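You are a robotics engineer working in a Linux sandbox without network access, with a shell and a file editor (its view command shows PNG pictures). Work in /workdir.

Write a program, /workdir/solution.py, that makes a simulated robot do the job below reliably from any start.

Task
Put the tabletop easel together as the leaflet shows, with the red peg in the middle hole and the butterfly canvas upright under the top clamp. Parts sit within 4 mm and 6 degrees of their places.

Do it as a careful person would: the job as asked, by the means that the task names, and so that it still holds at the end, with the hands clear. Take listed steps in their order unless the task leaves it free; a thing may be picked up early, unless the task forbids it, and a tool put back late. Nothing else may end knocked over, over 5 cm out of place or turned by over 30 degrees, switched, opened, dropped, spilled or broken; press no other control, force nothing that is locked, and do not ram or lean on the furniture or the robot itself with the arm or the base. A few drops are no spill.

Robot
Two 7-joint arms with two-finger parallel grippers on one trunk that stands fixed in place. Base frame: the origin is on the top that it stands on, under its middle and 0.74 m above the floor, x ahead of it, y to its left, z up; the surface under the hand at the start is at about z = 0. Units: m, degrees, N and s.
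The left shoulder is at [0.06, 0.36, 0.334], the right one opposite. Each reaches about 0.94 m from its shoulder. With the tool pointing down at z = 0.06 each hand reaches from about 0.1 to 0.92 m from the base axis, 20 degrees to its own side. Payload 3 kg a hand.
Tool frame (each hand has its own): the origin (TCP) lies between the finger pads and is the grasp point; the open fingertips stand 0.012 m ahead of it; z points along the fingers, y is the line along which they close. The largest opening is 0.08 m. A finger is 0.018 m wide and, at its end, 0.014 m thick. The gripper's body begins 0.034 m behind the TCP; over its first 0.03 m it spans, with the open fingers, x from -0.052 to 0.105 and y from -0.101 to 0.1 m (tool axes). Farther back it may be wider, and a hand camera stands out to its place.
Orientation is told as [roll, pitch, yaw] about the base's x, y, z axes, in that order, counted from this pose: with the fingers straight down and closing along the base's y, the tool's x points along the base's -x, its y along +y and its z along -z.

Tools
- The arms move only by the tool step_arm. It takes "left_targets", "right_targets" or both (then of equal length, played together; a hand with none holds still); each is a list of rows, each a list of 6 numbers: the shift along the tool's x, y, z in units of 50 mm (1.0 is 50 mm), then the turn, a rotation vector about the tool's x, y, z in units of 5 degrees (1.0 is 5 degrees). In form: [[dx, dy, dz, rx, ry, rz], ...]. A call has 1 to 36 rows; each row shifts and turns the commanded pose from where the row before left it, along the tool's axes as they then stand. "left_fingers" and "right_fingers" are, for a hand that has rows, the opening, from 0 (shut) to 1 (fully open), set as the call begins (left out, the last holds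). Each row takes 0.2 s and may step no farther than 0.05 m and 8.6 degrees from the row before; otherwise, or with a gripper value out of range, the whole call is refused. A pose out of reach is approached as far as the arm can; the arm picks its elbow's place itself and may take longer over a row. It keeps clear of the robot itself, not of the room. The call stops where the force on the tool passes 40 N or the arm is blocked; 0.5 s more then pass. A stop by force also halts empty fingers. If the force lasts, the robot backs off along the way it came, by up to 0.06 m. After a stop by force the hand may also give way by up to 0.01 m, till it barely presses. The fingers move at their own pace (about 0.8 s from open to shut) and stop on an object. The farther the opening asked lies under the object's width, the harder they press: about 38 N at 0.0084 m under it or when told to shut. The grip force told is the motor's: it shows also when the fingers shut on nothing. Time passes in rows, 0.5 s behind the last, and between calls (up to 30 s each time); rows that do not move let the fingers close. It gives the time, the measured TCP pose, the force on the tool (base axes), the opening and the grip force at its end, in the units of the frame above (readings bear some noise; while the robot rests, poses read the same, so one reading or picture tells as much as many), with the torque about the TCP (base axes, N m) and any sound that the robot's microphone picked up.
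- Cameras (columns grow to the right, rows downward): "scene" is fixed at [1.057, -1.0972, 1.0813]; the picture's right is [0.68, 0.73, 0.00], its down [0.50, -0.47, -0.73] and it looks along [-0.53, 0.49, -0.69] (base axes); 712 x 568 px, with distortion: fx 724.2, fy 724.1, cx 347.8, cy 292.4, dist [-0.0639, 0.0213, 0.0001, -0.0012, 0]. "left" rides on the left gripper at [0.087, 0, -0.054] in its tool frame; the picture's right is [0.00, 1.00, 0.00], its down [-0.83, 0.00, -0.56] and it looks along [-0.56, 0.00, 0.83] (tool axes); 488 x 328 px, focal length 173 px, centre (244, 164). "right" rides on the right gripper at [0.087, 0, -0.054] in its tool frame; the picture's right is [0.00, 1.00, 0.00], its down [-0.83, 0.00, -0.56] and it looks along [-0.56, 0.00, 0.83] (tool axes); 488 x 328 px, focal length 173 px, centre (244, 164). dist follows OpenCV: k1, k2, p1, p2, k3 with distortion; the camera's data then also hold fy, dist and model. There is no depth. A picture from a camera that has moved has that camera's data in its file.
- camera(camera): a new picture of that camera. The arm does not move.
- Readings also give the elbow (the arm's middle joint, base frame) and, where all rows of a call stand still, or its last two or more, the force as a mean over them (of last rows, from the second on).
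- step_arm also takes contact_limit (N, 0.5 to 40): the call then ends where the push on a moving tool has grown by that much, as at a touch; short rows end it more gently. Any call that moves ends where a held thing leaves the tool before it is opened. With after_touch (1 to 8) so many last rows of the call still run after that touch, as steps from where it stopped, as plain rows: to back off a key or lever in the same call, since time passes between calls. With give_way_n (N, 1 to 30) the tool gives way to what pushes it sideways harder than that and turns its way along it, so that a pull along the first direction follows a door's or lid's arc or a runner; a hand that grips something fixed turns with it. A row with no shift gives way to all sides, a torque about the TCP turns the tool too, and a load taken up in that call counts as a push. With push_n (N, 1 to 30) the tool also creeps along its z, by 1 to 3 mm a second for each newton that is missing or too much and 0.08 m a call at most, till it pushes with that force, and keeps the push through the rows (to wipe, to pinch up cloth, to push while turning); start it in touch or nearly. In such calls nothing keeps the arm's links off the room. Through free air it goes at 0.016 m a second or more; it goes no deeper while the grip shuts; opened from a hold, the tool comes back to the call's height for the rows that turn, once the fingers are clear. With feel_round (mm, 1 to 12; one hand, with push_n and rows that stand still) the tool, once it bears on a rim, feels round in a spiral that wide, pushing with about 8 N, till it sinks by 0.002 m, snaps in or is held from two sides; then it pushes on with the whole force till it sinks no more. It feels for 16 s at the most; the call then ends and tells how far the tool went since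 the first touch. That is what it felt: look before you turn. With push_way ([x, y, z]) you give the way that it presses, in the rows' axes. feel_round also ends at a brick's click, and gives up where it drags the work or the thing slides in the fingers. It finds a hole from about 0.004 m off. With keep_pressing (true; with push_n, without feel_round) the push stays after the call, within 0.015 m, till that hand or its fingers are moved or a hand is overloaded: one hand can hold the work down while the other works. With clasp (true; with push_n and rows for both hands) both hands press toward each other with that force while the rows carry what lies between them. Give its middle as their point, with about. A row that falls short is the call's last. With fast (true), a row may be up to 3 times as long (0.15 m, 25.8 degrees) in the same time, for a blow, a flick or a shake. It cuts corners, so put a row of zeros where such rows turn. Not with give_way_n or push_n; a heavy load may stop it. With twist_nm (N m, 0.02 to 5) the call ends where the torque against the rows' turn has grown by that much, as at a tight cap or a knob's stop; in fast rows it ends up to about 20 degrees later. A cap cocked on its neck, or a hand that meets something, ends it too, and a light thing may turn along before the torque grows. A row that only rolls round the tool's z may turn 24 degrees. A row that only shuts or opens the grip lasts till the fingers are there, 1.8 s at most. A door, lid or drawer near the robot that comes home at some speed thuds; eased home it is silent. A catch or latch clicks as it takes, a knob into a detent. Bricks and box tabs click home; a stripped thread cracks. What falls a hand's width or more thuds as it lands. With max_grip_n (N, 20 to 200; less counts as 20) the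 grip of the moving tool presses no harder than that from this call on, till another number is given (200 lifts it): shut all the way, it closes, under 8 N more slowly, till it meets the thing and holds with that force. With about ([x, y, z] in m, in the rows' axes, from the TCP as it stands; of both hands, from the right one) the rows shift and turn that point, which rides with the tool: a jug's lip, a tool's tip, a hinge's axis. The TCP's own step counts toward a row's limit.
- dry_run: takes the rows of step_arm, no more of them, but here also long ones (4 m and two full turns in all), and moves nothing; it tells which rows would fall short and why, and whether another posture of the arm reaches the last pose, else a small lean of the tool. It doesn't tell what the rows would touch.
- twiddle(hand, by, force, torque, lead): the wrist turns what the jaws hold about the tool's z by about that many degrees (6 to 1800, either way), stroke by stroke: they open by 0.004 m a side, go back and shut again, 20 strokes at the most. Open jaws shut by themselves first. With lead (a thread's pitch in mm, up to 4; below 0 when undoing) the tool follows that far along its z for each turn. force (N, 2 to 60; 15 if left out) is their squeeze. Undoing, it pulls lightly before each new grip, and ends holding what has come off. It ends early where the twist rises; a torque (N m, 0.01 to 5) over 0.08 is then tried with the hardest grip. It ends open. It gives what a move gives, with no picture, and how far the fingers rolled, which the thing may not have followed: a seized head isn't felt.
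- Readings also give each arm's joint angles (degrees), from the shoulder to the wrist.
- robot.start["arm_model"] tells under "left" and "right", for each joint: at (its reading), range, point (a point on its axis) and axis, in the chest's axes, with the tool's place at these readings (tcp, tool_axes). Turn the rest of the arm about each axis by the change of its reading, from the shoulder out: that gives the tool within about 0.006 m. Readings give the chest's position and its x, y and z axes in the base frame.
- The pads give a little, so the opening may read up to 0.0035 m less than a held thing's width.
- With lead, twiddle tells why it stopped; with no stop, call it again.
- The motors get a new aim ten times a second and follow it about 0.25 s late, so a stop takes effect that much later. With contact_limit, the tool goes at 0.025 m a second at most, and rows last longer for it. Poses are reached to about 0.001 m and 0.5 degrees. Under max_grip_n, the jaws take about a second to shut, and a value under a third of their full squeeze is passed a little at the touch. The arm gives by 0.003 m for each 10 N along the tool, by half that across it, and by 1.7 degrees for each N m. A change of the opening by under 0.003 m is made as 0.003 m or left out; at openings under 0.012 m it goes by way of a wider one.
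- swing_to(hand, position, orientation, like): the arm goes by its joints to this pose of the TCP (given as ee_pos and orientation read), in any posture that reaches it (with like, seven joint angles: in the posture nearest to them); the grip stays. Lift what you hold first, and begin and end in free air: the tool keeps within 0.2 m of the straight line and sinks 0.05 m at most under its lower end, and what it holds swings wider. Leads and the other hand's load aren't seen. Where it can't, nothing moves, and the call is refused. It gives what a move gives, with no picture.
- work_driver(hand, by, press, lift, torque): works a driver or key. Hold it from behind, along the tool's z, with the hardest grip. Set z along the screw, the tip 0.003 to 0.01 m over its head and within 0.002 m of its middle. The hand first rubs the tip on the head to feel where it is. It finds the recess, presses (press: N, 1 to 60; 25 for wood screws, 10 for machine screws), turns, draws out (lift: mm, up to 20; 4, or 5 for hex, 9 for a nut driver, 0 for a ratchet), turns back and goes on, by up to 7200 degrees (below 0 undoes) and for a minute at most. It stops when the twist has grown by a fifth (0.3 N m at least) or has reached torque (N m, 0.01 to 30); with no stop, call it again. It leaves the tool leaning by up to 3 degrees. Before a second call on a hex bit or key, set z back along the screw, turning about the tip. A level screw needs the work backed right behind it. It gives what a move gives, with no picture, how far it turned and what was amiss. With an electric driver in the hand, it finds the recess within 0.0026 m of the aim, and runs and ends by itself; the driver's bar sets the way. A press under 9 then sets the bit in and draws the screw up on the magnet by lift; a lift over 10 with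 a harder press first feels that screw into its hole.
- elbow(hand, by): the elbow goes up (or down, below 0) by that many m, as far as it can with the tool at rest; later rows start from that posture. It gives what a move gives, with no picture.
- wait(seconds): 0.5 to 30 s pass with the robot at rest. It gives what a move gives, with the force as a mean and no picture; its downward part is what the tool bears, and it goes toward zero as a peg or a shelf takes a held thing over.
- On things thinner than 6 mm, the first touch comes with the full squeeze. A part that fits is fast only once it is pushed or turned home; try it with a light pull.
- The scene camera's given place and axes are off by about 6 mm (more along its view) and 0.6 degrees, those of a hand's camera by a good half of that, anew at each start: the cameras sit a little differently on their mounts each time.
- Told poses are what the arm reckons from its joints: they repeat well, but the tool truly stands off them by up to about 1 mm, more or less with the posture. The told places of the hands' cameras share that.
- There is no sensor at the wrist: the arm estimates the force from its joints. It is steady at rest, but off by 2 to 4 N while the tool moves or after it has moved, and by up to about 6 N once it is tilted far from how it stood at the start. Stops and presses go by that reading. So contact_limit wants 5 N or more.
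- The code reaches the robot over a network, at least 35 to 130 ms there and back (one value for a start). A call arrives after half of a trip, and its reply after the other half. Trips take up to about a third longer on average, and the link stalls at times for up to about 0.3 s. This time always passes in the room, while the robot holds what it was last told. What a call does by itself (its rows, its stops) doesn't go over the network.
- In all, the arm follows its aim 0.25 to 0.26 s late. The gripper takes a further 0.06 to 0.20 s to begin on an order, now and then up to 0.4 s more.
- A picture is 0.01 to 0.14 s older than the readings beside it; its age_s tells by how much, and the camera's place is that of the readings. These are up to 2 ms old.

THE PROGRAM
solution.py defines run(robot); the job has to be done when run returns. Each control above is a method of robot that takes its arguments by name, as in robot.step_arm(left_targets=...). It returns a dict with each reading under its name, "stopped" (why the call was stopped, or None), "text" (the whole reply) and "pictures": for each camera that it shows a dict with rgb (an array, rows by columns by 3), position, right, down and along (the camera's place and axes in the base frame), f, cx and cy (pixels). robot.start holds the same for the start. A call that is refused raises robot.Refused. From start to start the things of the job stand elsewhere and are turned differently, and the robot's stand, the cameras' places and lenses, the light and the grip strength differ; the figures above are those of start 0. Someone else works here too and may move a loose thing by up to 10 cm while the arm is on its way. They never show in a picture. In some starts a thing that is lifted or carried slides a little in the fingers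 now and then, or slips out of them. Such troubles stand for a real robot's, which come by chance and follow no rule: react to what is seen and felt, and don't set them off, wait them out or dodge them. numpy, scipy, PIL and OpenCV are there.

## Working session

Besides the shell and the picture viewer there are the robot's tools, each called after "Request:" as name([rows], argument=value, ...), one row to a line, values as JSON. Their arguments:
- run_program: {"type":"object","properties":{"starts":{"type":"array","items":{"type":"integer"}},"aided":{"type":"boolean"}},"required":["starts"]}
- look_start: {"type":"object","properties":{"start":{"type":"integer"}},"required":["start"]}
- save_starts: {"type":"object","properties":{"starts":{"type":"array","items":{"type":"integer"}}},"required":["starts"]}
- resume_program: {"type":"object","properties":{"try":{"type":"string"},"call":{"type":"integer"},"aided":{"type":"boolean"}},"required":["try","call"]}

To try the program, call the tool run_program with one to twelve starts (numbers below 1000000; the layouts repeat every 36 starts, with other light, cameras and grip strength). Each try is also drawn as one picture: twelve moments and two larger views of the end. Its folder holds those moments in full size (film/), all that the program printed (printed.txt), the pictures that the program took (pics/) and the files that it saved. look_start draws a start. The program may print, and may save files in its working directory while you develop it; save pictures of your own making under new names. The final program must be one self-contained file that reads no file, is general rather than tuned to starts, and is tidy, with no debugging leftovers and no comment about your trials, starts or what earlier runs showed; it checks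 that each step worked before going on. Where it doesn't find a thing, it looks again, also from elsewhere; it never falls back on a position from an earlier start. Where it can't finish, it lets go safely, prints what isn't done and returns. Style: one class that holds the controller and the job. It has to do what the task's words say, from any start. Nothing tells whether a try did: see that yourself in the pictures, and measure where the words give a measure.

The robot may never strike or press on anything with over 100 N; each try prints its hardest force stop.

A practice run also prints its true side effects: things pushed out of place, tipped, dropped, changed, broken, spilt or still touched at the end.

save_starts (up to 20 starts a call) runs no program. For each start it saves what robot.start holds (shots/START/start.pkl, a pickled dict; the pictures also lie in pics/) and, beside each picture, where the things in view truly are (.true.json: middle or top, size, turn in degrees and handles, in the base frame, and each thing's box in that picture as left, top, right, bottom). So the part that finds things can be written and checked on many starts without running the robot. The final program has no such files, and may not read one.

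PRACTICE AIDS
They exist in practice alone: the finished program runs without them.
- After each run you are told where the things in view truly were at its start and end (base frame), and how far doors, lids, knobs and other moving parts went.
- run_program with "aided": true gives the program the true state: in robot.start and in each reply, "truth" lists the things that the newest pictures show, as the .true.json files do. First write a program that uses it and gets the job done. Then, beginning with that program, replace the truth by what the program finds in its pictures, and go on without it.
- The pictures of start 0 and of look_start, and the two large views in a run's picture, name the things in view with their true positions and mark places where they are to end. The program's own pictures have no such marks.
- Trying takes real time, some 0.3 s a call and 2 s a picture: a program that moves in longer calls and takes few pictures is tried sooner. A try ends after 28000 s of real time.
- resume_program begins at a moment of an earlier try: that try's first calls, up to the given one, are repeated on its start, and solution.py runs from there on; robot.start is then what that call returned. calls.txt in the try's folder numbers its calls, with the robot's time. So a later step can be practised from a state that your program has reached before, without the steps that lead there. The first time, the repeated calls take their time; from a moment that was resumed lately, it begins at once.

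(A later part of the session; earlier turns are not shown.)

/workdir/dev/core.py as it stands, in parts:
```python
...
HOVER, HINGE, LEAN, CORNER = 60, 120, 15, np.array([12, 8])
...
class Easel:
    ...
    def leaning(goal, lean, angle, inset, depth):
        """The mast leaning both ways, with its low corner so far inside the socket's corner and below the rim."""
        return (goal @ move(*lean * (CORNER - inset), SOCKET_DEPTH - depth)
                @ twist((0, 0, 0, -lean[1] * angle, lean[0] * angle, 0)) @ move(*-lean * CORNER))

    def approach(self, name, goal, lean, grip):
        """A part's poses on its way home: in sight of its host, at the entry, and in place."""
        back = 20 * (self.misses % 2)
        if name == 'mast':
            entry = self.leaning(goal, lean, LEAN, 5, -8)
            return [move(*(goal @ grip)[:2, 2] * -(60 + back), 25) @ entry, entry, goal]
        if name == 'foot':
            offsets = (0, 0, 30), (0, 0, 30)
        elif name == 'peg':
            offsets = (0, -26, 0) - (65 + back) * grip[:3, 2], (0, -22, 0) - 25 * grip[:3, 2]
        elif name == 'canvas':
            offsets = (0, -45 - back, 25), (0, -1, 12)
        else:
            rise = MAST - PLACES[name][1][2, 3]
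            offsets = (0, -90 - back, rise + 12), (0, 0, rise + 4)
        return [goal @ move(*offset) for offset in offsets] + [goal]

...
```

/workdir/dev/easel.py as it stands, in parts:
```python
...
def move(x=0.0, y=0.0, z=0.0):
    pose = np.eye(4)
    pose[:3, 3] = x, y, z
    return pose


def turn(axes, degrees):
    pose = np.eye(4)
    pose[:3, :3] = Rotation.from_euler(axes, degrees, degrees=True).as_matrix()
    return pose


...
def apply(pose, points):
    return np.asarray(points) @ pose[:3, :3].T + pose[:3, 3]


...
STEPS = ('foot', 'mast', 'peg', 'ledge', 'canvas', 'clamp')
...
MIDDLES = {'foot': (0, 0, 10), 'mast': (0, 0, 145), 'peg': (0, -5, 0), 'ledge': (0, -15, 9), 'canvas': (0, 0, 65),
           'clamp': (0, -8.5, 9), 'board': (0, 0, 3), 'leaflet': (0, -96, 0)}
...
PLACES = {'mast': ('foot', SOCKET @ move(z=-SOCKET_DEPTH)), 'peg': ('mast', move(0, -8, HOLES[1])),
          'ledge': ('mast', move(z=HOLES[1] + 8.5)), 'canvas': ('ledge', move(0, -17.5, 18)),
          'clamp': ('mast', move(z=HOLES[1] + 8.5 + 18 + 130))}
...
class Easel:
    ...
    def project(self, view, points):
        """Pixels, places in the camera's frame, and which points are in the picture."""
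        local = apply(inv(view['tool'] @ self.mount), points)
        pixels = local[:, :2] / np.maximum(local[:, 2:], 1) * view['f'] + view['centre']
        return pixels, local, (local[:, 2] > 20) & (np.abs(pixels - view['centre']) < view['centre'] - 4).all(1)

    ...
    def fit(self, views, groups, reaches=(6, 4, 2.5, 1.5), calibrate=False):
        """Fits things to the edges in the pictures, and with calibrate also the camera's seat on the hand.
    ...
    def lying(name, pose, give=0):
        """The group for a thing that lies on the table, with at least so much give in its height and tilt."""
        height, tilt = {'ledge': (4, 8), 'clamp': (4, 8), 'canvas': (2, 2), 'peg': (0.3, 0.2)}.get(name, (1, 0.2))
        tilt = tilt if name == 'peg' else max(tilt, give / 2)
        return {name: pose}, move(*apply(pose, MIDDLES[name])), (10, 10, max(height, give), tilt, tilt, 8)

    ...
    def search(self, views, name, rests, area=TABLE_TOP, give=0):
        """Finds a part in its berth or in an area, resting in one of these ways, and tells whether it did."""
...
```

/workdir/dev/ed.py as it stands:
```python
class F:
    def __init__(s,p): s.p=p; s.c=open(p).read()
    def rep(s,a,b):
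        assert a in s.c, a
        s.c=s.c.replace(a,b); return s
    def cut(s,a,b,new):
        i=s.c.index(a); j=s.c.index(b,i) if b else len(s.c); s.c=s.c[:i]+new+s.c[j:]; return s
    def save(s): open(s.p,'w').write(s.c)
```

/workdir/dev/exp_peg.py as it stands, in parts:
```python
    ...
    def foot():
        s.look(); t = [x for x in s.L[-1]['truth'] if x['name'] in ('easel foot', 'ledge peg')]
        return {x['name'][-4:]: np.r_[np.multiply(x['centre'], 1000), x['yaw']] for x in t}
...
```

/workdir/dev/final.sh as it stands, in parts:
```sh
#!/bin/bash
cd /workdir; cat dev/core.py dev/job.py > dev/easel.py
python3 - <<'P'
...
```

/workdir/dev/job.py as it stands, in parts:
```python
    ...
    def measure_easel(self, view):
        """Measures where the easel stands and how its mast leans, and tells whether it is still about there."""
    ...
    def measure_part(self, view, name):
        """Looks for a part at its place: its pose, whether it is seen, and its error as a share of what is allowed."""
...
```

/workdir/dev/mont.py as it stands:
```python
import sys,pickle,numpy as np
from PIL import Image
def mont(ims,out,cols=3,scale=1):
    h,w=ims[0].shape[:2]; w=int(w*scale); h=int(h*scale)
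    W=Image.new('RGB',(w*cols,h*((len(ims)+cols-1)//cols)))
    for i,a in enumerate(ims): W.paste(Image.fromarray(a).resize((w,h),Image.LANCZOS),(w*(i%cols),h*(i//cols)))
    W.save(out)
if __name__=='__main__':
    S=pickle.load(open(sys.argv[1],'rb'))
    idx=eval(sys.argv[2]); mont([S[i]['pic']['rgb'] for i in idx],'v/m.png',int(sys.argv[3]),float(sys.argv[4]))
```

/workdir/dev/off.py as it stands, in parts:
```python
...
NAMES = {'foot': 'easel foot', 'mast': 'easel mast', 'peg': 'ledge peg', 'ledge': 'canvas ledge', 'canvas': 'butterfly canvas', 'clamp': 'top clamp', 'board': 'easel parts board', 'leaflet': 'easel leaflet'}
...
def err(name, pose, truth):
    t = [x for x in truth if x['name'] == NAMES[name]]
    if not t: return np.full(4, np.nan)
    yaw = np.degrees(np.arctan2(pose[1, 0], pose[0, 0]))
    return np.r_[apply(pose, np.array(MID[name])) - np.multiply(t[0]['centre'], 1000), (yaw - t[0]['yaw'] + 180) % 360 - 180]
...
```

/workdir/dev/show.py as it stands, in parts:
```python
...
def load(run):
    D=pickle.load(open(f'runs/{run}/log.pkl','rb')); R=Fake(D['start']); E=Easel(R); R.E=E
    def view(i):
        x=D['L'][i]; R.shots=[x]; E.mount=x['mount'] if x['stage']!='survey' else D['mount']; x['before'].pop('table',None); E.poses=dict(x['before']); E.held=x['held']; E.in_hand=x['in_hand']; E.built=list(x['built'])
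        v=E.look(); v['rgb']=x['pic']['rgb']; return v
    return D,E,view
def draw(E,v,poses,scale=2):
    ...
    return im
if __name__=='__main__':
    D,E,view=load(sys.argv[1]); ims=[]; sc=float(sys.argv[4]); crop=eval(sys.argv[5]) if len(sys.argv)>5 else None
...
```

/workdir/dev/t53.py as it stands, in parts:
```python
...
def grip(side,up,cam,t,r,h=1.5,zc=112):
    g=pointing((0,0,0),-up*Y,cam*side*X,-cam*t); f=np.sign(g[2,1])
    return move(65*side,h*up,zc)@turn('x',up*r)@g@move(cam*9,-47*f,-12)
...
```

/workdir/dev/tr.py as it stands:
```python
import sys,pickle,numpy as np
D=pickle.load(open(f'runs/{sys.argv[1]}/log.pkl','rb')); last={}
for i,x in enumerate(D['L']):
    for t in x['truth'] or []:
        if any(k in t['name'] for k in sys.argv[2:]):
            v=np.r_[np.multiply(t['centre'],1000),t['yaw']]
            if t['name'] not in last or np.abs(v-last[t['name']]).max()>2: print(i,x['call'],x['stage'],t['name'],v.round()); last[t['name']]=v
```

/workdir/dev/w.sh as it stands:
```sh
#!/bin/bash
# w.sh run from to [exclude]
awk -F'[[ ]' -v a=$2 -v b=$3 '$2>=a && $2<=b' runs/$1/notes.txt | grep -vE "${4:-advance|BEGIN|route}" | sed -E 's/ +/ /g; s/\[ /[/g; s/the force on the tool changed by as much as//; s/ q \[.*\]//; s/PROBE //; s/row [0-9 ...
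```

```bash
cd /workdir; cat > /tmp/e5.py <<'P'
import sys; sys.path.insert(0,'dev')
from ed import F
F('dev/core.py').rep("""            entry = self.leaning(goal, lean, LEAN, 5, -8)
""","""            # The more level the fingers are, the farther back the camera has to be to see the foot.
            back += 600 * max(0.79 + grip[2, 2], 0)
            entry = self.leaning(goal, lean, LEAN, 5, -8)
""").save()
P
python3 /tmp/e5.py; dev/w.sh 058_start138 296 353 "advance|BEGIN|route|take" | cut -c1-150; OMP_NUM_THREADS=1 python3 dev/tr.py 058_start138 mast canvas clamp foot | head -60
```

```text
[302 put canvas] slide err [-0.5 0.2 0.4 -0.1 -0.1 0. ] F [0.8, 0.3, -2.4] w 16.6 
[303 measure_load] load 0.82 0.82
[303 measure_load] slid [-0. 0.1 0.1 0. -0.1 -0.1] 0.82
[303 put canvas] fit v [80] 0.64 foot+mast+peg+ledge [-1.5 -0.3 0.2 -0. 0. 0.1]
[303 put canvas] fit v [80] 0.66 mast+peg+ledge [-0. 0. 0. -0. 0. 0.1]
[304 put canvas] slide err [-0. 0.2 0.1 -0.2 -0.1 0.1] F [0.6, 0.9, -0.3] w 16.6 
[305 put canvas] STOP  [2.2, 2.2, 1.6] w 16.6 39.0 at [359. -752. 251.] t 697.3
[305 put canvas] slide err [0.2 1.1 0.2 -0.2 0. 0.1] F [2.2, 2.2, 1.6] w 16.6 STOPPED
[305 put canvas] lower -10 [-0.3 1.1 -1.8] True
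[307 release canvas] slide err [0.1 0.2 -0.4 -0.1 0. 0. ] F [-1.3, 2.8, 0.6] w 30.7 
[308 release canvas] fit v [81] 0.71 foot+mast+peg+ledge [-0.3 0.2 -0.1 0.1 -0.1 -0. ]
[308 release canvas] fit v [81] 0.73 mast+peg+ledge [-0. -0. 0. 0. -0. 0.2]
[308 release canvas] refit v [81] 0.68 canvas [1. 0.4 -0.1 -0.2 -0. -0.1]
[308 release canvas] misplacement canvas 0.27 0.68
[308 pick_up clamp] grip plan_placing [12. -8. 17. -0. -148. -0.] [0. 0. 0.] 55 77 [22. 11. 12. 146. -39. 47. -24.] 1
[328 measure_load] load 0.52 0.75
[328 measure_load] slid [-2.6 0.4 4.5 0.6 0.7 0.1] 0.75
[328 put clamp] fit v [85] 0.64 foot+mast+peg+ledge+canvas [0.8 0. -0.3 0.1 -0. 0.3]
[328 put clamp] fit v [85] 0.66 mast+peg+ledge+canvas [0. 0. -0. 0. -0. 0.3]
[329 put clamp] slide err [-0.4 0.2 -0.2 -0.1 0.3 0.1] F [-0.5, 1.0, 0.3] w 54.3 
[330 put clamp] STOP  [1.5, 2.3, 1.7] w 54.3 38.2 at [399. -770. 327.] t 768.6
[330 put clamp] slide err [-0. -0. -0.1 -0. -0.1 0.2] F [1.5, 2.3, 1.7] w 54.3 STOPPED
[330 put clamp] lower 37.5 [0.2 0. 42.7] True
[331 put clamp] STOP  [1.5, 2.4, 1.6] w 54.3 38.5 at [398. -771. 327.] t 770.0
[331 put clamp] slide err [-0.3 0.1 -0.2 -0.2 -0. 0.1] F [1.5, 2.4, 1.6] w 54.3 STOPPED
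[331 put clamp] lower 33.5 [0.5 0.3 42.7] True
[332 put clamp] slide err [0. 0.2 0. -0.2 0. 0.1] F [0.5, 3.4, 0.4] w 54.3 
[332 put clamp] lower 33.5 [0. 0.4 33.5] False
[333 put clamp] STOP  [1.2, 2.3, 1.0] w 54.3 39.0 at [398. -768. 316.] t 773.3
[333 put clamp] slide err [-0. 0.3 -0. -0.2 -0.1 0.1] F [1.2, 2.3, 1.0] w 54.3 STOPPED
[333 put clamp] lower 5 [0.1 0.5 31.2] True
[334 put clamp] STOP  [-0.7, 0.8, 1.8] w 54.3 38.3 at [398. -769. 315.] t 774.4
[334 put clamp] slide err [0. 1. -0.1 0. -0.4 -0.1] F [-0.7, 0.8, 1.8] w 54.3 STOPPED
[334 put clamp] lower 5 [0.1 1. 30.6] True
[335 put clamp] slide err [0.3 0.4 -0.5 0. -0. -0.1] F [-0.7, -0.3, 2.0] w 54.3 
[336 put clamp] STOP  [-0.8, 1.1, 0.4] w 54.3 38.5 at [398. -768. 314.] t 776.6
[336 put clamp] slide err [-0.4 0.5 -0.2 -0.3 -0. -0.1] F [-0.8, 1.1, 0.4] w 54.3 STOPPED
[336 put clamp] lower 5 [0.5 0.8 29.1] True
[337 put clamp] slide err [0.1 0.3 -0.5 0.1 -0.4 0. ] F [-0.9, 2.2, 0.4] w 54.3 
[338 put clamp] STOP  [0.0, 2.5, 2.4] w 54.3 39.1 at [397. -768. 314.] t 778.8
[338 put clamp] slide err [-0.5 0.2 -0.5 0.1 -0.2 -0.1] F [0.0, 2.5, 2.4] w 54.3 STOPPED
[338 put clamp] lower 5 [0.9 0.2 30. ] True
[339 put clamp] slide err [-0.1 -0. 0.2 0.1 0.2 -0.1] F [0.2, 2.2, 1.5] w 54.3 
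[340 put clamp] STOP  [-0.9, 1.8, 1.6] w 54.3 39.0 at [399. -767. 312.] t 781.4
[340 put clamp] slide err [-0.1 0.7 -0.1 -0.3 -0.2 -0.1] F [-0.9, 1.8, 1.6] w 54.3 STOPPED
[340 put clamp] lower 5 [0.2 0.8 25.6] True
[341 put clamp] slide err [0.4 0.2 -1.2 -0.2 -0.3 -0.1] F [-1.1, 0.0, 2.5] w 54.3 
[342 put clamp] STOP  [-0.6, 0.8, 2.8] w 54.3 38.7 at [396. -767. 311.] t 783.8
[342 put clamp] slide err [-0.4 0.1 -0.4 -0. -0.2 0.1] F [-0.6, 0.8, 2.8] w 54.3 STOPPED
[342 put clamp] lower 5 [1. 0.2 27.3] True
[343 put clamp] slide err [0.1 -0.1 -0. 0.1 0.4 -0. ] F [0.2, -0.6, 1.5] w 54.3 
[344 put clamp] STOP  [-0.9, 0.1, 2.4] w 54.3 38.7 at [398. -767. 308.] t 786.2
[344 put clamp] slide err [-0. 0.6 -0.1 0.1 -0.3 0.2] F [-0.9, 0.1, 2.4] w 54.3 STOPPED
[344 put clamp] lower 5 [0.2 0.5 23.4] True
[345 put clamp] slide err [0.2 -0.3 -0.6 0. -0.1 0. ] F [2.0, 0.8, -0.9] w 54.3 
[345 put clamp] TROUBLE the clamp did not go into its place
[345 start] entry
[347 put clamp] slide err [0.5 -0.1 -0.8 0. 0.1 -0. ] F [-0.4, 0.1, 0.4] w 54.3 
[349 put clamp] SOUND heard: thud
[352 measure_load] load 0.75 0.82
[352 measure_load] slid [1.7 -0.2 -0.9 -0.1 0.5 0.2] 0.75
[352 put clamp] fit v [87] 0.31 foot+mast+peg+ledge+canvas [-0.8 1. 0. -0. -0. 0.3]
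[352 put clamp] refit v [87] 0.32 foot+mast+peg+ledge+canvas [-1. 1.1 0. -0. -0. 0.2]
[352 put clamp] TROUBLE the easel is not where it was
[352 start] entry
0 4 survey easel foot [ 298. -575.   35.  -30.]
0 4 survey easel mast [ 335. -253.   21. -178.]
0 4 survey canvas ledge [ 449. -391.   19.  179.]
0 4 survey butterfly canvas [ 268. -196.   71.   92.]
0 4 survey top clamp [ 409. -198.   20.   92.]
9 38 stand_foot easel foot [ 391. -686.   35. -170.]
13 57 put mast easel mast [ 436. -752.  242. -169.]
14 67 release mast easel mast [ 401. -736.  169. -170.]
28 119 put peg easel foot [ 393. -690.   35. -169.]
28 119 put peg easel mast [ 403. -741.  169. -169.]
38 162 find peg top clamp [ 408. -201.   20.   89.]
56 218 start canvas ledge [ 455. -392.   19.  178.]
66 251 put ledge canvas ledge [ 394. -684.  356. -169.]
67 259 release ledge canvas ledge [ 402. -725.  135. -169.]
71 272 start butterfly canvas [ 375. -412.   71.   -1.]
80 303 put canvas butterfly canvas [ 393. -695.  240. -169.]
81 308 release canvas butterfly canvas [ 403. -733.  205. -169.]
85 328 put clamp top clamp [ 396. -682.  349. -171.]
86 346 start easel mast [ 407. -748.  199. -168.]
86 346 start canvas ledge [ 404. -732.  165. -168.]
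86 346 start butterfly canvas [ 405. -739.  236. -168.]
86 346 start top clamp [ 412. -768.  330. -169.]
87 352 put clamp easel mast [ 463. -899.   17. -179.]
87 352 put clamp canvas ledge [ 462. -864.   28.  178.]
87 352 put clamp butterfly canvas [ 464. -957.   29.  174.]
87 352 put clamp top clamp [ 390. -664.  357. -169.]
89 369 find foot top clamp [ 408. -199.   20.   89.]
101 412 put clamp top clamp [ 393. -679.  348. -168.]
103 419 put clamp top clamp [ 389. -660.  352. -168.]
105 436 find foot top clamp [ 408. -199.   20.   89.]
116 474 put clamp top clamp [ 394. -677.  348. -169.]
118 480 put clamp top clamp [ 390. -657.  352. -169.]
120 495 find foot top clamp [ 409. -199.   20.   89.]
131 533 put clamp top clamp [ 394. -679.  348. -168.]
133 539 put clamp top clamp [ 390. -660.  352. -168.]
135 553 find foot top clamp [ 409. -200.   20.   90.]
146 591 put clamp top clamp [ 394. -676.  351. -168.]
148 597 put clamp top clamp [ 390. -656.  354. -168.]
150 612 find foot top clamp [ 409. -200.   20.   90.]
161 649 put clamp top clamp [ 395. -677.  349. -169.]
163 655 put clamp top clamp [ 390. -657.  353. -169.]
```

```bash
cd /workdir; OMP_NUM_THREADS=1 python3 dev/show.py 058_start138 "[84,85,86,87]" 2 2.6 "(120,368,60,300)"; cat > dev/t89.py <<'P'
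from show import *
D,E,view=load('058_start138')
for i in (82,83,84,85,86,87):
    l=D['L'][i]; t=[x for x in l['truth'] if x['name']=='top clamp']
    p=l['tool']@l['in_hand'] if l['held'] else l['after']['clamp']
    print(i,l['stage'],t and {k:v for k,v in t[0].items() if k not in('box','name')}, err('clamp',l.get('after',{}).get('clamp',p),l['truth']))
P
OMP_NUM_THREADS=1 python3 dev/t89.py; dev/w.sh 058_start138 309 328 "BEGIN|route"
```

```text
82 take clamp {'centre': [0.408, -0.201, 0.02], 'size': [0.052, 0.055, 0.025], 'yaw': 89.0, 'tilt': 0, 'foot_top_z': [0.007, 0.032]} [-0.4 -0.4 -0.5 -0.5]
83 take clamp {'centre': [0.408, -0.201, 0.02], 'size': [0.052, 0.055, 0.025], 'yaw': 89.0, 'tilt': 0, 'foot_top_z': [0.007, 0.032]} [-0.5  0.6 -3.  -0.5]
84 take clamp {'centre': [0.408, -0.201, 0.02], 'size': [0.052, 0.055, 0.025], 'yaw': 89.0, 'tilt': 0, 'foot_top_z': [0.007, 0.032]} [-0.2  2.1 -0.4 -0.4]
85 put clamp {'centre': [0.396, -0.682, 0.349], 'size': [0.052, 0.055, 0.025], 'yaw': -171.0, 'tilt': 18, 'foot_top_z': [0.326, 0.373]} [-1.9  0.5 -5.2  2.8]
86 start {'centre': [0.412, -0.768, 0.33], 'size': [0.052, 0.055, 0.025], 'yaw': -169.0, 'tilt': 14, 'foot_top_z': [0.31, 0.35]} [-1.8  0.3 -3.4  1. ]
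87 put clamp {'centre': [0.39, -0.664, 0.357], 'size': [0.052, 0.055, 0.025], 'yaw': -169.0, 'tilt': 13, 'foot_top_z': [0.336, 0.377]} [-1.   0.5 -2.4  0.8]
[315 take clamp] fit v [82] 0.77 clamp [-1.6 -3.4 -0.7 0.6 1.7 -3.2]
[315 take clamp] fit v [82] 0.77 clamp [-0. 0. -0. 0. 0. -0.]
[316 take clamp] slide err [0. -0.2 -0.2 -0.1 0. 0. ] F [-0.3, 1.5, 0.4] w 77.4 
[317 take clamp] fit v [82, 83] 0.68 clamp [-1.7 -2.7 -3.1 3.8 0.9 -3.2]
[317 take clamp] fit v [83] 0.71 clamp [-0.1 0. -0.1 0. -0. 0. ]
[318 take clamp] slide err [0.1 -0.3 -0.1 0.1 0.1 0. ] F [0.7, 2.0, 2.7] w 77.4 
[319 take clamp] fit v [82, 83, 84] 0.50 clamp [-1.6 -1.6 -0.8 10.1 0.7 -3. ]
[319 take clamp] fit v [84] 0.43 clamp [0.1 0. 0. -0. -0. -0. ]
[321 take clamp] slide err [0.3 0.3 0.2 0. 0. 0.1] F [-0.3, 1.1, 2.2] w 54.3 
[322 put clamp] advance 1
[323 put clamp] advance 13
[325 put clamp] advance 6
[326 put clamp] advance 20
[328 measure_load] load 0.52 0.75
[328 measure_load] slid [-2.6 0.4 4.5 0.6 0.7 0.1] 0.75
[328 put clamp] fit v [85] 0.64 foot+mast+peg+ledge+canvas [0.8 0. -0.3 0.1 -0. 0.3]
[328 put clamp] fit v [85] 0.66 mast+peg+ledge+canvas [0. 0. -0. 0. -0. 0.3]
```

View /workdir/v/m.png

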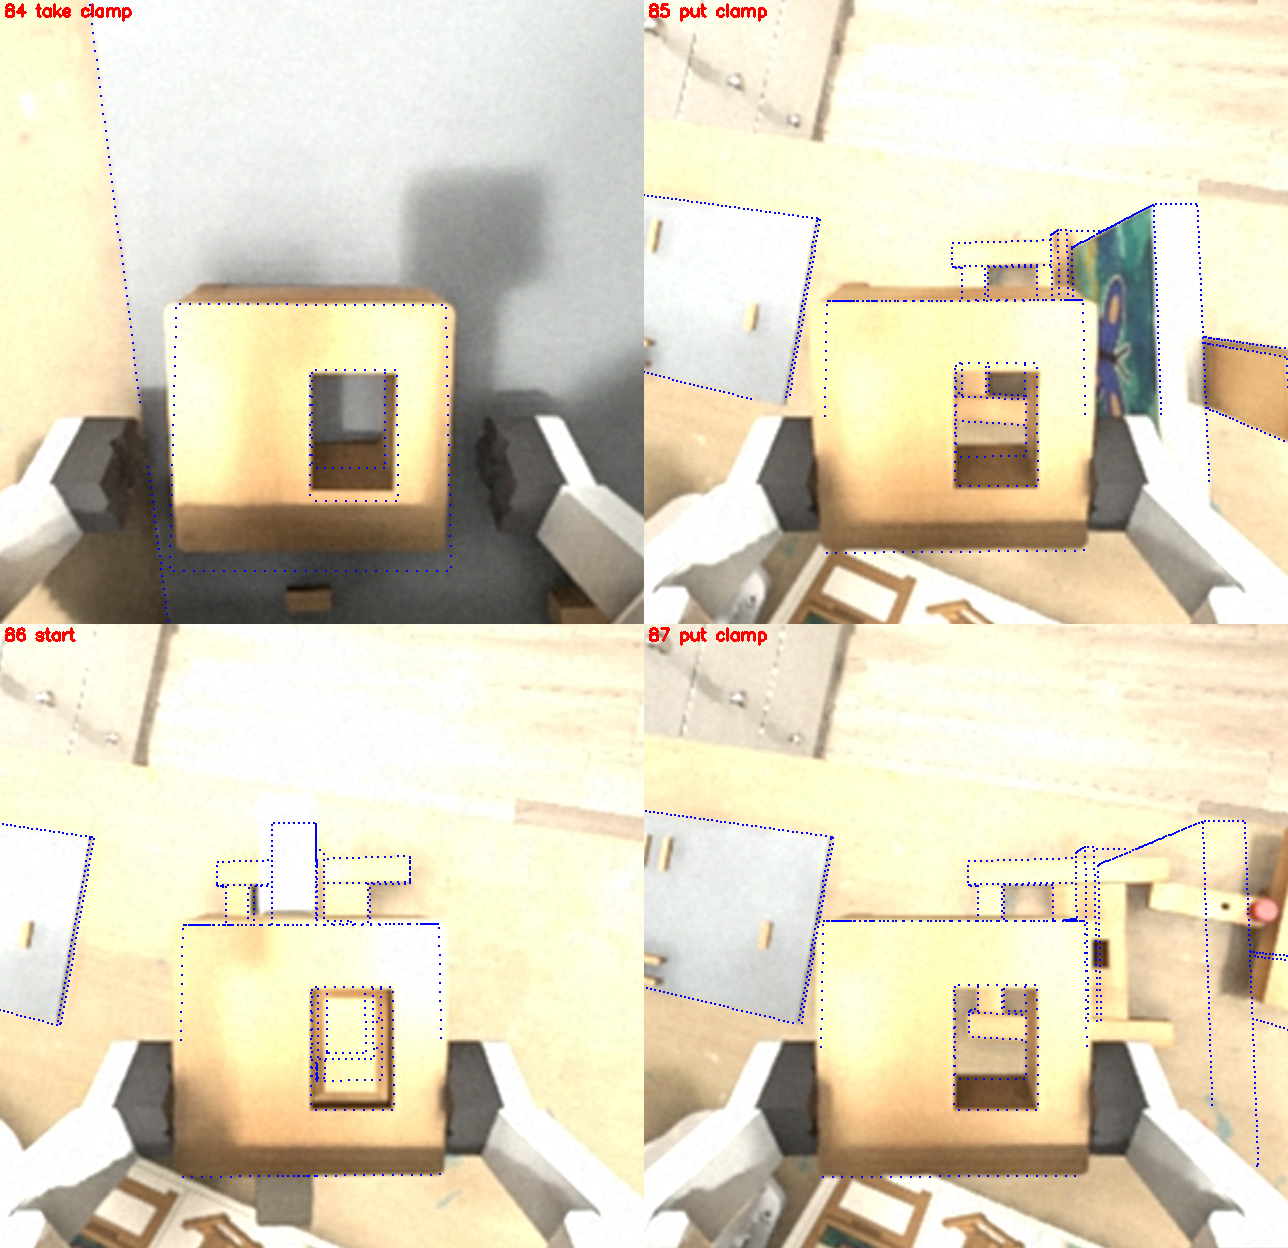

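```bash
cd /workdir; dev/w.sh 058_start135 185 300 "advance|BEGIN|route|slide err" | grep -E "canvas|inspect|load" | cut -c1-150; OMP_NUM_THREADS=1 python3 dev/tr.py 058_start135 butterfly  "canvas ledge"| tail -12
```

```text
[188 measure_load] load 0.82 0.82
[188 measure_load] slid [0. -1. 0.2 -0.4 -0. -0.1] 0.82
[196 pick_up canvas] grip plan_placing [47. 0. 113. -0. -138. -0.] [0. 0. 0.] 17 39 [44. -3. 18. 148. -17. 75. -17.] 0
[200 take canvas] fit v [47] 0.89 canvas [-0.3 0.7 -0.4 1.6 -0.1 -0. ]
[200 take canvas] fit v [47] 0.89 canvas [0. 0. -0. 0. -0. -0.]
[202 take canvas] fit v [47, 48] 0.83 canvas [-0.6 0.3 -0.6 0.9 0.2 -0. ]
[202 take canvas] fit v [48] 0.89 canvas [-0. 0. 0. -0. -0. 0.]
[204 take canvas] fit v [47, 48, 49] 0.85 canvas [-0.1 0.1 -0.8 0.6 -0.2 0. ]
[204 take canvas] fit v [49] 0.88 canvas [0. -0. -0. -0. 0. 0.]
[213 measure_load] load 0.42 0.88
[213 measure_load] slid [-12.6 -0.6 18.5 -0. -3.5 -0.3] 0.88
[213 put canvas] fit v [50] 0.74 foot+mast+peg+ledge [1.2 -1.1 -0.3 0.1 0. -0. ]
[213 put canvas] fit v [50] 0.73 mast+peg+ledge [0. 0. 0. 0. 0. -0.1]
[215 put canvas] STOP  [1.2, -1.4, 5.5] w 16.5 35.5 at [324. -759. 266.] t 556.3
[215 put canvas] lower -10 [0.8 0.4 -8. ] True
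[216 put canvas] TROUBLE the canvas did not go into its place
[223 measure_load] load 0.66 0.84
[223 measure_load] slid [-0.3 0. -1.5 -0. -2.3 0. ] 0.84
[223 put canvas] fit v [52] 0.72 foot+mast+peg+ledge [0.2 -0.4 -0.1 0. 0. 0. ]
[223 put canvas] refit v [52] 0.72 foot+mast+peg+ledge [0. -0.4 -0. 0. 0. -0.2]
[223 put canvas] fit v [52] 0.72 mast+peg+ledge [0. 0. 0. 0. -0. -0.1]
[225 put canvas] STOP  [1.0, -0.7, 4.6] w 16.5 35.8 at [325. -759. 266.] t 582.2
[225 put canvas] lower -10 [0.1 1.1 -6.9] True
[228 release canvas] fit v [53] 0.77 foot+mast+peg+ledge [-0.4 0.6 -0.2 0.2 -0. -0.2]
[228 release canvas] refit v [53] 0.77 foot+mast+peg+ledge [-0.5 0.6 -0.2 0.2 -0. -0.3]
[228 release canvas] fit v [53] 0.73 mast+peg+ledge [0. -0. 0. 0. -0. 0.]
[228 release canvas] refit v [53] 0.76 canvas [16.5 0.5 -0. -0.3 0. -0.2]
[228 release canvas] misplacement canvas 4.13 0.76
[233 release canvas] fit v [54] 0.70 foot+mast+peg+ledge [0.3 3.2 -0.2 0. 0. 0. ]
[233 release canvas] refit v [54] 0.71 foot+mast+peg+ledge [0.9 3.4 -0.2 0. -0. 0.2]
[233 release canvas] fit v [54] 0.63 mast+peg+ledge [0. -0. -0. 1.3 -0.2 -1.4]
[233 release canvas] refit v [54] 0.64 canvas [3.2 -0.3 -0.3 0.9 0.2 -0.1]
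[233 release canvas] misplacement canvas 0.93 0.64
[235 release canvas] fit v [55] 0.68 foot+mast+peg+ledge [-1.3 -0.4 -0.7 0. 0.1 0.2]
[235 release canvas] refit v [55] 0.69 foot+mast+peg+ledge [-1.2 -0.3 -0.6 0. 0. 0.3]
[235 release canvas] fit v [55] 0.63 mast+peg+ledge [-0. -0. -0. 1.5 0.2 -2.4]
[235 release canvas] refit v [55] 0.64 canvas [3. 0.6 0.2 0.1 0.1 0. ]
[235 release canvas] misplacement canvas 0.78 0.64
[253 measure_load] load 0.75 0.82
[253 measure_load] slid [0.2 -0.7 0.2 -0.7 0.8 0.1] 0.82
[253 put clamp] fit v [59] 0.70 foot+mast+peg+ledge+canvas [-0.2 -3.6 -0.2 0. -0.1 -1.4]
[253 put clamp] fit v [59] 0.69 mast+peg+ledge+canvas [-0. -0. 0. 0. -0. -0.3]
[261 release clamp] fit v [60] 0.60 foot+mast+peg+ledge+canvas [0.7 1. -0.3 0.1 -0. 1.2]
[261 release clamp] refit v [60] 0.60 foot+mast+peg+ledge+canvas [0.7 1. -0.3 0.1 -0. 1.2]
[261 release clamp] fit v [60] 0.55 mast+peg+ledge+canvas [-0. 0. -0. 0. 0. -0.]
[267 inspect] fit v [61] 0.66 foot+mast+peg+ledge+canvas+clamp [0.4 2.6 0.1 0.1 0.1 -0.1]
[267 inspect] fit v [61] 0.56 mast+peg+ledge+canvas+clamp [-0. -0. -0. 0.9 0.1 -1.6]
[267 inspect] refit v [61] 0.68 mast [0. -0. -0. -0.1 -0.2 -0. ]
[267 inspect] misplacement mast 0.16 0.68
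[267 inspect] refit v [61] 0.68 peg [-0.1 -2.3 -0.2 0.2 0. -0.1]
[267 inspect] misplacement peg 0.57 0.68
[267 inspect] refit v [61] 0.68 ledge [-0.2 0.1 -0.7 0.2 1.2 -0.6]
[267 inspect] misplacement ledge 0.22 0.68
[267 inspect] refit v [61] 0.46 canvas [4.1 1.2 0.3 0.1 0.2 0.2]
[267 inspect] misplacement canvas 1.13 0.46
[267 inspect] refit v [61] 0.67 clamp [-0.3 0.1 0.4 0.3 0.9 -0.4]
[267 inspect] misplacement clamp 0.18 0.67
[269 inspect] fit v [62] 0.68 foot+mast+peg+ledge+canvas+clamp [-0.9 0.1 -0.6 0. 0.1 0.4]
[269 inspect] fit v [62] 0.54 mast+peg+ledge+canvas+clamp [-0. -0. 0. 0.9 0.4 -2.7]
[269 inspect] refit v [62] 0.55 canvas [3.4 0.4 0.1 -0. 0.6 -0.1]
[269 inspect] misplacement canvas 1.01 0.55
0 4 survey canvas ledge [ 386. -314.   19.   89.]
0 4 survey butterfly canvas [ 245. -171.   71.   89.]
45 188 put ledge canvas ledge [ 364. -689.  355. -170.]
46 196 release ledge canvas ledge [ 372. -729.  135. -170.]
50 213 put canvas butterfly canvas [ 362. -696.  223. -170.]
51 217 start butterfly canvas [ 368. -743.  229. -170.]
52 223 put canvas butterfly canvas [ 355. -682.  250. -170.]
53 228 release canvas butterfly canvas [ 369. -737.  205. -171.]
```

```bash
cd /workdir; cat > dev/t90.py <<'P'
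from show import *
import glob
from multiprocessing import Pool
def T(truth,n):
    t=[x for x in truth or [] if x['name']==NAMES[n]]; return t[0] if t else None
def job(r):
    try: D,E,view=load(r)
    except Exception: return []
    out=[]; first=True
    for i,l in enumerate(D['L']):
        if l['stage'] in('release canvas','inspect'):
            c,g=T(l['truth'],'canvas'),T(l['truth'],'ledge') or T(l['truth'],'mast')
            if not(c and g): continue
            tx=(np.subtract(c['centre'],g['centre'])*1000)@turn('z',g['yaw'])[:3,0]
            v=view(i); E.probe=lambda *a:0; E.measure_easel(v); p,seen,e=E.measure_part(v,'canvas')
            off=apply(inv(E.poses['ledge']@PLACES['canvas'][1])@p,MIDDLES['canvas'])-MIDDLES['canvas']
            side=abs(apply(inv(E.poses['foot']),l['tool'][:3,3])[1])<120
            out.append((r,i,l['stage'],side,tx,off[0],e,seen))
    return out
if __name__=='__main__':
    res=sum(Pool(2).map(job,[r[5:] for p in sys.argv[1:] for r in sorted(glob.glob('runs/'+p))]),[])
    for side in(True,False):
        a=np.array([x[4:7] for x in res if x[3]==side]); print(side,len(a),'true x',a[:,0].mean().round(2),a[:,0].std().round(2),'meas-true',np.median(a[:,1]-a[:,0]).round(2),np.sort((a[:,1]-a[:,0]).round(1))[[0,1,2,-3,-2,-1]],'errors',np.sort(a[:,2].round(2))[::-1][:14].tolist())
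    for x in res:
        if abs(x[4])>2.2 or abs(x[5]-x[4])>2: print(x[:4],np.array(x[4:7]))
P
time OMP_NUM_THREADS=1 python3 dev/t90.py "058_*" "055_*" "052_*" "051_*" "048_*"
```

```text
True 39 true x -0.57 3.8 meas-true 1.14 [-1.7 -1.2 -1.   2.5  3.4 12.3] errors [4.91, 4.13, 0.7, 0.66, 0.53, 0.52, 0.49, 0.48, 0.47, 0.46, 0.45, 0.45, 0.44, 0.43]
False 41 true x -0.76 5.27 meas-true 0.95 [-3.  -1.7 -1.1  2.   2.2  2.3] errors [5.46, 5.29, 1.13, 1.01, 0.93, 0.88, 0.78, 0.78, 0.73, 0.67, 0.66, 0.65, 0.61, 0.55]
('058_start135', 53, 'release canvas', np.True_) [ 4.2 16.5  4.1]
('058_start135', 54, 'release canvas', np.False_) [4.2 3.5 0.9]
('058_start135', 55, 'release canvas', np.False_) [4.2 3.1 0.8]
('058_start135', 61, 'inspect', np.False_) [4.3 4.4 1.1]
('058_start135', 62, 'inspect', np.False_) [4.3 4.  1. ]
('055_start117', 32, 'release canvas', np.True_) [0.2 2.5 0.7]
('055_start118', 126, 'release canvas', np.True_) [-23.  -19.6   4.9]
('055_start118', 132, 'inspect', np.False_) [-23.  -21.1   5.3]
('055_start118', 133, 'inspect', np.False_) [-23.  -21.8   5.5]
('055_start119', 44, 'release canvas', np.True_) [-2.7 -0.3  0.2]
('055_start119', 50, 'inspect', np.False_) [-2.7 -0.5  0.4]
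('055_start125', 38, 'inspect', np.False_) [-0.6  1.6  0.5]
('052_start113', 59, 'release canvas', np.True_) [-0.6  2.   0.5]
('051_start104', 104, 'release canvas', np.True_) [-2.8 -2.7  0.7]
('051_start105', 73, 'inspect', np.False_) [ 1.4 -1.6  0.4]
('051_start106', 61, 'release canvas', np.True_) [-0.6  1.6  0.4]
real	0m17.341s
user	0m29.858s
sys	0m1.106s
```

```bash
cd /workdir; python3 - <<'P'
import glob,re,numpy as np
from collections import defaultdict
d=defaultdict(list)
for r in glob.glob('runs/0[45][0-9]_start*/notes.txt'):
    first={}
    for l in open(r):
        m=re.search(r'(release \w+|inspect)\] PROBE misplacement (\w+) ([\d.]+) ([\d.]+)',l)
        if m and float(m[4])>0.36 and not (m[2]=='peg' and '058' in r): d[m[1].split()[0],m[2]].append(float(m[3]))
for k,v in sorted(d.items()): print(k,len(v),np.median(v),sorted(v)[::-1][:10])
P
```

```text
('inspect', 'canvas') 46 0.3 [1.13, 1.01, 0.68, 0.67, 0.61, 0.55, 0.55, 0.54, 0.53, 0.52]
('inspect', 'clamp') 46 0.14 [0.3, 0.26, 0.22, 0.22, 0.21, 0.21, 0.2, 0.2, 0.19, 0.19]
('inspect', 'ledge') 46 0.22 [0.42, 0.35, 0.33, 0.32, 0.31, 0.31, 0.31, 0.3, 0.3, 0.28]
('inspect', 'mast') 46 0.18 [0.65, 0.48, 0.48, 0.47, 0.34, 0.34, 0.34, 0.31, 0.29, 0.28]
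('inspect', 'peg') 35 0.11 [0.43, 0.39, 0.32, 0.27, 0.27, 0.25, 0.24, 0.23, 0.23, 0.19]
('release', 'canvas') 50 0.355 [4.13, 0.93, 0.78, 0.66, 0.64, 0.58, 0.53, 0.52, 0.49, 0.49]
('release', 'clamp') 46 0.16 [0.56, 0.43, 0.42, 0.38, 0.34, 0.32, 0.31, 0.29, 0.28, 0.27]
('release', 'ledge') 45 0.29 [0.55, 0.54, 0.5, 0.49, 0.48, 0.42, 0.4, 0.4, 0.38, 0.37]
('release', 'mast') 45 0.27 [0.65, 0.54, 0.51, 0.5, 0.49, 0.45, 0.4, 0.39, 0.38, 0.38]
('release', 'peg') 35 0.16 [1.56, 1.45, 1.43, 0.36, 0.34, 0.34, 0.29, 0.26, 0.26, 0.24]
```

```bash
cd /workdir; cat > dev/t91.py <<'P'
from show import *
import glob
from multiprocessing import Pool
def job(r):
    try: D,E,view=load(r)
    except Exception: return []
    out=[]; L=D['L']; i=0
    while i<len(L)-2:
        if L[i]['stage'].startswith('take') and all(L[i+k]['stage']==L[i]['stage'] for k in(1,2)) and L[i+2]['call']-L[i]['call']<=6:
            name=L[i]['stage'].split()[1]; V=[view(i+k) for k in range(3)]; view(i); truth=sum([L[i+k]['truth'] or [] for k in range(3)],[])
            t=[x for x in truth if x['name']==NAMES[name]]
            if t and name in E.poses:
                P0=dict(E.poses); res=[]
                for mode in range(3):
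                    E.poses=dict(P0); give=0 if name=='peg' else 2; g=E.lying(name,E.poses[name],give)
                    for k in range(3):
                        if mode: g=E.lying(name,E.poses[name],give)
                        E.poses.update(E.fit(V[:k+1],[g],(6,4,2.5,1.5,1.5) if mode<2 or k==0 else (4,2.5,1.5,1.5))[0])
                    s=E.fit(V[-1:],[({name:E.poses[name]},g[1],[.2]*6)],(1.5,))[1]
                    res.append([*err(name,E.poses[name],truth)[:3],np.degrees(np.arccos(np.clip(E.poses[name][2,2],-1,1)))-t[0].get('tilt',0),s])
                out.append((r,i,name,np.array(res)))
            i+=3
        else: i+=1
    return out
if __name__=='__main__':
    res=sum(Pool(2).map(job,[r[5:] for p in sys.argv[1:] for r in sorted(glob.glob('runs/'+p))]),[]); np.set_printoptions(precision=2)
    pickle.dump(res,open('dev/t91.pkl','wb'))
    for n in STEPS:
        a=np.array([x[3] for x in res if x[2]==n]); print(n,len(a))
        for m in range(3): print('  ',m,'median abs',np.median(np.abs(a[:,m]),0),'90%',np.quantile(np.abs(a[:,m,:4]),.9,axis=0),'min sup',np.sort(a[:,m,4])[:4])
    for x in res:
        if np.abs(x[3][:,:4]-x[3][0,:4]).max()>1.5: print(x[:3],*x[3].round(1))
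P
time OMP_NUM_THREADS=1 python3 dev/t91.py "058_*" "055_*" "052_*" "051_*" "048_*" | sed -E 's/ +/ /g'
```

```text
foot 52
 0 median abs [0.39 0.56 0.31 0.28 0.59] 90% [0.97 1.06 1.18 0.59] min sup [0.44 0.45 0.48 0.5 ]
 1 median abs [0.42 0.58 0.38 0.34 0.59] 90% [0.99 1.06 1.12 0.73] min sup [0.44 0.45 0.48 0.5 ]
 2 median abs [0.43 0.57 0.38 0.35 0.59] 90% [0.97 1.06 1.17 0.72] min sup [0.44 0.45 0.47 0.5 ]
mast 70
 0 median abs [0.4 0.81 0.61 0.11 0.83] 90% [1.22 1.52 1.41 0.37] min sup [0.61 0.64 0.69 0.72]
 1 median abs [0.4 0.82 0.61 0.13 0.84] 90% [1.23 1.55 1.46 0.38] min sup [0.6 0.64 0.67 0.71]
 2 median abs [0.4 0.81 0.61 0.12 0.84] 90% [1.23 1.55 1.46 0.38] min sup [0.6 0.64 0.67 0.71]
peg 71
 0 median abs [ 0.72 0.51 0.35 89.89 0.55] 90% [ 1.88 1.38 0.86 89.97] min sup [0.19 0.35 0.35 0.36]
 1 median abs [ 0.69 0.54 0.34 89.89 0.55] 90% [ 1.81 1.31 0.84 89.97] min sup [0.25 0.35 0.37 0.37]
 2 median abs [ 0.68 0.51 0.34 89.89 0.55] 90% [ 1.8 1.3 0.83 89.97] min sup [0.26 0.34 0.36 0.37]
ledge 58
 0 median abs [0.42 0.52 0.59 0.33 0.78] 90% [1. 0.9 1.1 0.67] min sup [0.49 0.57 0.58 0.58]
 1 median abs [0.42 0.52 0.59 0.32 0.78] 90% [1. 0.91 1.11 0.68] min sup [0.49 0.57 0.57 0.58]
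 2 median abs [0.43 0.52 0.6 0.33 0.78] 90% [1. 0.9 1.11 0.66] min sup [0.49 0.57 0.58 0.58]
canvas 59
 0 median abs [0.56 0.44 0.37 0.48 0.86] 90% [1.12 1.15 1.2 1. ] min sup [0.66 0.67 0.69 0.71]
 1 median abs [0.55 0.45 0.37 0.52 0.86] 90% [1.2 1.22 1.32 1.07] min sup [0.66 0.69 0.69 0.71]
 2 median abs [0.56 0.45 0.5 0.53 0.86] 90% [1.2 1.39 1.33 1.08] min sup [0.65 0.69 0.69 0.71]
clamp 61
 0 median abs [0.37 0.5 0.52 1.05 0.7 ] 90% [1.15 1.07 1.42 2.72] min sup [0.37 0.43 0.5 0.52]
 1 median abs [0.38 0.49 0.75 1.21 0.67] 90% [1.03 1.26 1.53 3.76] min sup [0.47 0.48 0.48 0.52]
 2 median abs [0.38 0.5 0.63 1.13 0.67] 90% [1.24 1.34 1.68 4.11] min sup [0.47 0.47 0.48 0.52]
('058_start127', 52, 'clamp') [ 0.4 -1.1 0.9 -0.7 0.7] [ 0.4 -1.1 0.8 -0.7 0.7] [ 2. -1.3 -2.5 -6.6 0.6]
('058_start131', 33, 'clamp') [ 1. 0.4 -0.7 3.2 0.6] [ 1. 0.7 -1.1 4.9 0.6] [ 1. 0.7 -1.1 4.9 0.6]
('058_start135', 56, 'clamp') [ 0.5 1.1 -1. 0.8 0.7] [ 0.5 1.5 -1.5 3.5 0.6] [ 0.5 1.5 -1.5 3.5 0.6]
('058_start137', 69, 'clamp') [-0.1 0.9 0.2 0.9 0.7] [-1. 1.3 -1.2 2.5 0.5] [-0.1 0.9 0.2 0.9 0.7]
('058_start138', 82, 'clamp') [-0.3 2. -0.5 12.3 0.4] [-0.3 -0.2 -1.8 2.2 0.6] [-0.3 0. -2. 2.8 0.5]
('055_start118', 19, 'mast') [ 1.3 -0.6 -1.2 -0.1 0.8] [ 1.3 1.9 0.6 -0.1 0.8] [ 1.3 1.9 0.6 -0.1 0.8]
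('055_start120', 18, 'mast') [ 1.2 -0.9 -1.1 0. 0.8] [ 1.2 1.6 1. -0.1 0.9] [ 1.2 1.6 1. -0.1 0.9]
('055_start120', 41, 'clamp') [ 2. -0.5 0.4 -0.2 0.8] [ 3.3 -0.4 -2.3 -3.8 0.6] [ 3.3 -0.4 -2.2 -3.8 0.6]
('055_start125', 33, 'clamp') [ 1.5 0.7 -1.1 1.4 0.7] [ 1.4 2.1 -3.1 6.8 0.5] [ 1.4 2.1 -3.1 6.8 0.5]
('051_start104', 105, 'clamp') [-4.9 -0.3 0.4 2.1 0.4] [-0.1 -0.5 -1.4 0.5 0.6] [-3.1 -0.3 0.1 0.8 0.5]
('051_start106', 74, 'clamp') [-0. 0.9 -1.2 5. 0.6] [ 0.1 -0. 0.3 0.4 0.8] [ 0.1 -0. 0.3 0.4 0.8]
('051_start106', 87, 'clamp') [ 0.3 0.1 -0.3 1.4 0.7] [ 0.2 0.6 -1. 3.2 0.5] [ 0.2 0.6 -1. 3.3 0.5]
('051_start106', 99, 'clamp') [ 0.6 0.7 -1.1 2.5 0.6] [ 0.6 1. -1.4 4. 0.5] [ 0.5 1. -1.6 4.2 0.5]
('051_start106', 112, 'clamp') [ 0.2 -0.1 0.2 0.8 0.8] [ 0.2 0.4 -0.6 2.4 0.6] [ 0.1 0.4 -0.6 2.4 0.6]
('051_start107', 93, 'canvas') [ 0.1 -0.1 -0.2 0.4 0.9] [ 0.2 -0.1 -0.2 0.5 0.9] [0.5 1.7 2.3 0.5 0.9]
('051_start107', 98, 'clamp') [-0. -0.6 0.8 -0.8 0.8] [ 0.4 0.2 -0.9 -4.1 0.6] [ 0.4 0.2 -0.9 -4.1 0.6]
real	1m9.404s
user	2m2.354s
sys	0m1.050s
```

```bash
cd /workdir; cat > dev/t92.py <<'P'
from show import *
import glob
from multiprocessing import Pool
MODES=['prior','v1','v12','v123','tight','v1+tight','v1+tight0.2','v1 rec tight']
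def job(r):
    try: D,E,view=load(r)
    except Exception: return []
    out=[]; L=D['L']; i=0
    while i<len(L)-2:
        if L[i]['stage'] in('take clamp','take ledge') and all(L[i+k]['stage']==L[i]['stage'] for k in(1,2)) and L[i+2]['call']-L[i]['call']<=6:
            name=L[i]['stage'].split()[1]; V=[view(i+k) for k in range(3)]; view(i); truth=sum([L[i+k]['truth'] or [] for k in range(3)],[])
            t=[x for x in truth if x['name']==NAMES[name]]
            if t and name in E.poses:
                P0=E.poses[name]; R=(6,4,2.5,1.5,1.5); g=E.lying(name,P0,2); ps=[P0]
                def tight(p,h,a): return ({name:p},move(*apply(p,MIDDLES[name])),(10,10,h,a,a,8))
                for k in range(3): ps.append(E.fit(V[:k+1],[g],R)[0][name])
                ps.append(E.fit(V,[tight(P0,1,.3)],R)[0][name])
                ps.append(E.fit(V,[tight(ps[1],1,.5)],R)[0][name])
                ps.append(E.fit(V,[tight(ps[1],.2,.2)],R)[0][name])
                ps.append(E.fit(V,[tight(ps[1],.2,.2)],(3,2,1.5))[0][name])
                res=[[*err(name,p,truth)[:3],np.degrees(np.arccos(np.clip(p[2,2],-1,1)))-t[0].get('tilt',0),E.fit(V[-1:],[({name:p},g[1],[.2]*6)],(1.5,))[1]] for p in ps]
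                out.append((r,i,name,np.array(res),t[0].get('tilt',0)))
            i+=3
        else: i+=1
    return out
if __name__=='__main__':
    res=sum(Pool(2).map(job,[r[5:] for p in sys.argv[1:] for r in sorted(glob.glob('runs/'+p))]),[]); np.set_printoptions(precision=2)
    for n in ('ledge','clamp'):
        a=np.array([x[3] for x in res if x[2]==n]); print(n,len(a))
        for m,M in enumerate(MODES): print('  ',M,'median abs',np.median(np.abs(a[:,m]),0),'90%',np.quantile(np.abs(a[:,m,:4]),.9,axis=0),'max tilt',np.sort(np.abs(a[:,m,3]))[-4:],'min sup',np.sort(a[:,m,4])[:3])
P
time OMP_NUM_THREADS=1 python3 dev/t92.py "058_*" "055_*" "052_*" "051_*" "048_*" | sed -E 's/ +/ /g'
```

```text
ledge 58
 prior median abs [0.35 0.38 0.41 0.35 0.68] 90% [1.04 0.9 0.91 0.92] max tilt [1.43 1.54 1.6 1.61] min sup [0.09 0.11 0.11]
 v1 median abs [0.36 0.37 0.53 0.56 0.76] 90% [0.93 1.02 1.06 0.97] max tilt [1.13 1.26 1.36 1.43] min sup [0.35 0.5 0.51]
 v12 median abs [0.42 0.47 0.57 0.39 0.78] 90% [0.99 0.92 1.03 0.66] max tilt [0.83 1.16 1.69 4.29] min sup [0.42 0.49 0.5 ]
 v123 median abs [0.42 0.52 0.59 0.33 0.78] 90% [1. 0.9 1.1 0.67] max tilt [1.04 1.05 1.06 1.21] min sup [0.49 0.57 0.58]
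 tight median abs [0.42 0.5 0.57 0.28 0.78] 90% [1.03 0.89 1.17 0.77] max tilt [1.07 1.1 1.27 1.37] min sup [0.51 0.57 0.59]
 v1+tight median abs [0.41 0.5 0.61 0.48 0.78] 90% [0.98 0.92 1.03 0.79] max tilt [0.87 0.88 0.9 0.93] min sup [0.49 0.57 0.58]
 v1+tight0.2 median abs [0.42 0.46 0.5 0.55 0.78] 90% [0.98 0.98 1.01 0.98] max tilt [1.05 1.08 1.23 1.29] min sup [0.5 0.58 0.58]
 v1 rec tight median abs [0.42 0.46 0.5 0.55 0.78] 90% [0.98 0.98 1. 0.98] max tilt [1.04 1.08 1.23 1.29] min sup [0.51 0.54 0.58]
clamp 61
 prior median abs [0.28 0.39 0.69 0.53 0.63] 90% [0.85 1.86 1.39 1.38] max tilt [ 2.49 3. 4.56 11.95] min sup [0.11 0.11 0.12]
 v1 median abs [0.36 0.52 0.76 1.6 0.59] 90% [1.19 1.17 1.86 4.31] max tilt [4.52 4.9 5.29 7.63] min sup [0.33 0.33 0.39]
 v12 median abs [0.37 0.61 0.76 1.17 0.63] 90% [1.23 1.3 1.9 4.26] max tilt [4.64 4.91 5.9 6. ] min sup [0.33 0.34 0.4 ]
 v123 median abs [0.37 0.5 0.52 1.05 0.7 ] 90% [1.15 1.07 1.42 2.72] max tilt [ 4.26 4.34 4.95 12.32] min sup [0.37 0.43 0.5 ]
 tight median abs [0.27 0.42 0.57 0.6 0.72] 90% [1.01 1.03 1.25 1.54] max tilt [ 2.34 3.18 4.36 11.82] min sup [0.37 0.41 0.48]
 v1+tight median abs [0.36 0.54 0.83 1.62 0.64] 90% [1.24 1.08 1.85 3.93] max tilt [4.82 4.92 4.93 7.48] min sup [0.34 0.37 0.41]
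 v1+tight0.2 median abs [0.35 0.5 0.75 1.53 0.63] 90% [1.23 1.11 1.75 4.3 ] max tilt [4.43 4.89 5.22 7.6 ] min sup [0.34 0.35 0.39]
 v1 rec tight median abs [0.35 0.5 0.75 1.54 0.63] 90% [1.22 1.11 1.75 4.3 ] max tilt [4.43 4.89 5.22 7.6 ] min sup [0.33 0.34 0.39]
real	0m23.081s
user	0m39.629s
sys	0m0.691s
```

```bash
cd /workdir; cat > dev/t93.py <<'P'
from show import *
ims=[]
for r,i in (('058_start131',33),('055_start125',33),('058_start135',56)):
    D,E,view=load(r); V=[view(i+k) for k in range(3)]; view(i); P0=E.poses['clamp']
    p=E.fit(V,[({'clamp':P0},move(*apply(P0,MIDDLES['clamp'])),(10,10,1,.3,.3,8))],(6,4,2.5,1.5,1.5))[0]['clamp']
    for k in (0,2):
        v=V[k]; c=E.project(v,apply(p,[MIDDLES['clamp']]))[0][0]; sc=6 if k==0 else 3.5
        im=draw(E,v,{'clamp':p},sc); h=210; x,y=(c*sc).astype(int)
        ims.append(np.ascontiguousarray(im[y-h:y+h,x-h:x+h]))
mont([ims[k] for k in (0,2,4,1,3,5)],'v/m.png',3,1)
P
OMP_NUM_THREADS=1 python3 dev/t93.py
```

```text
(no output)
```

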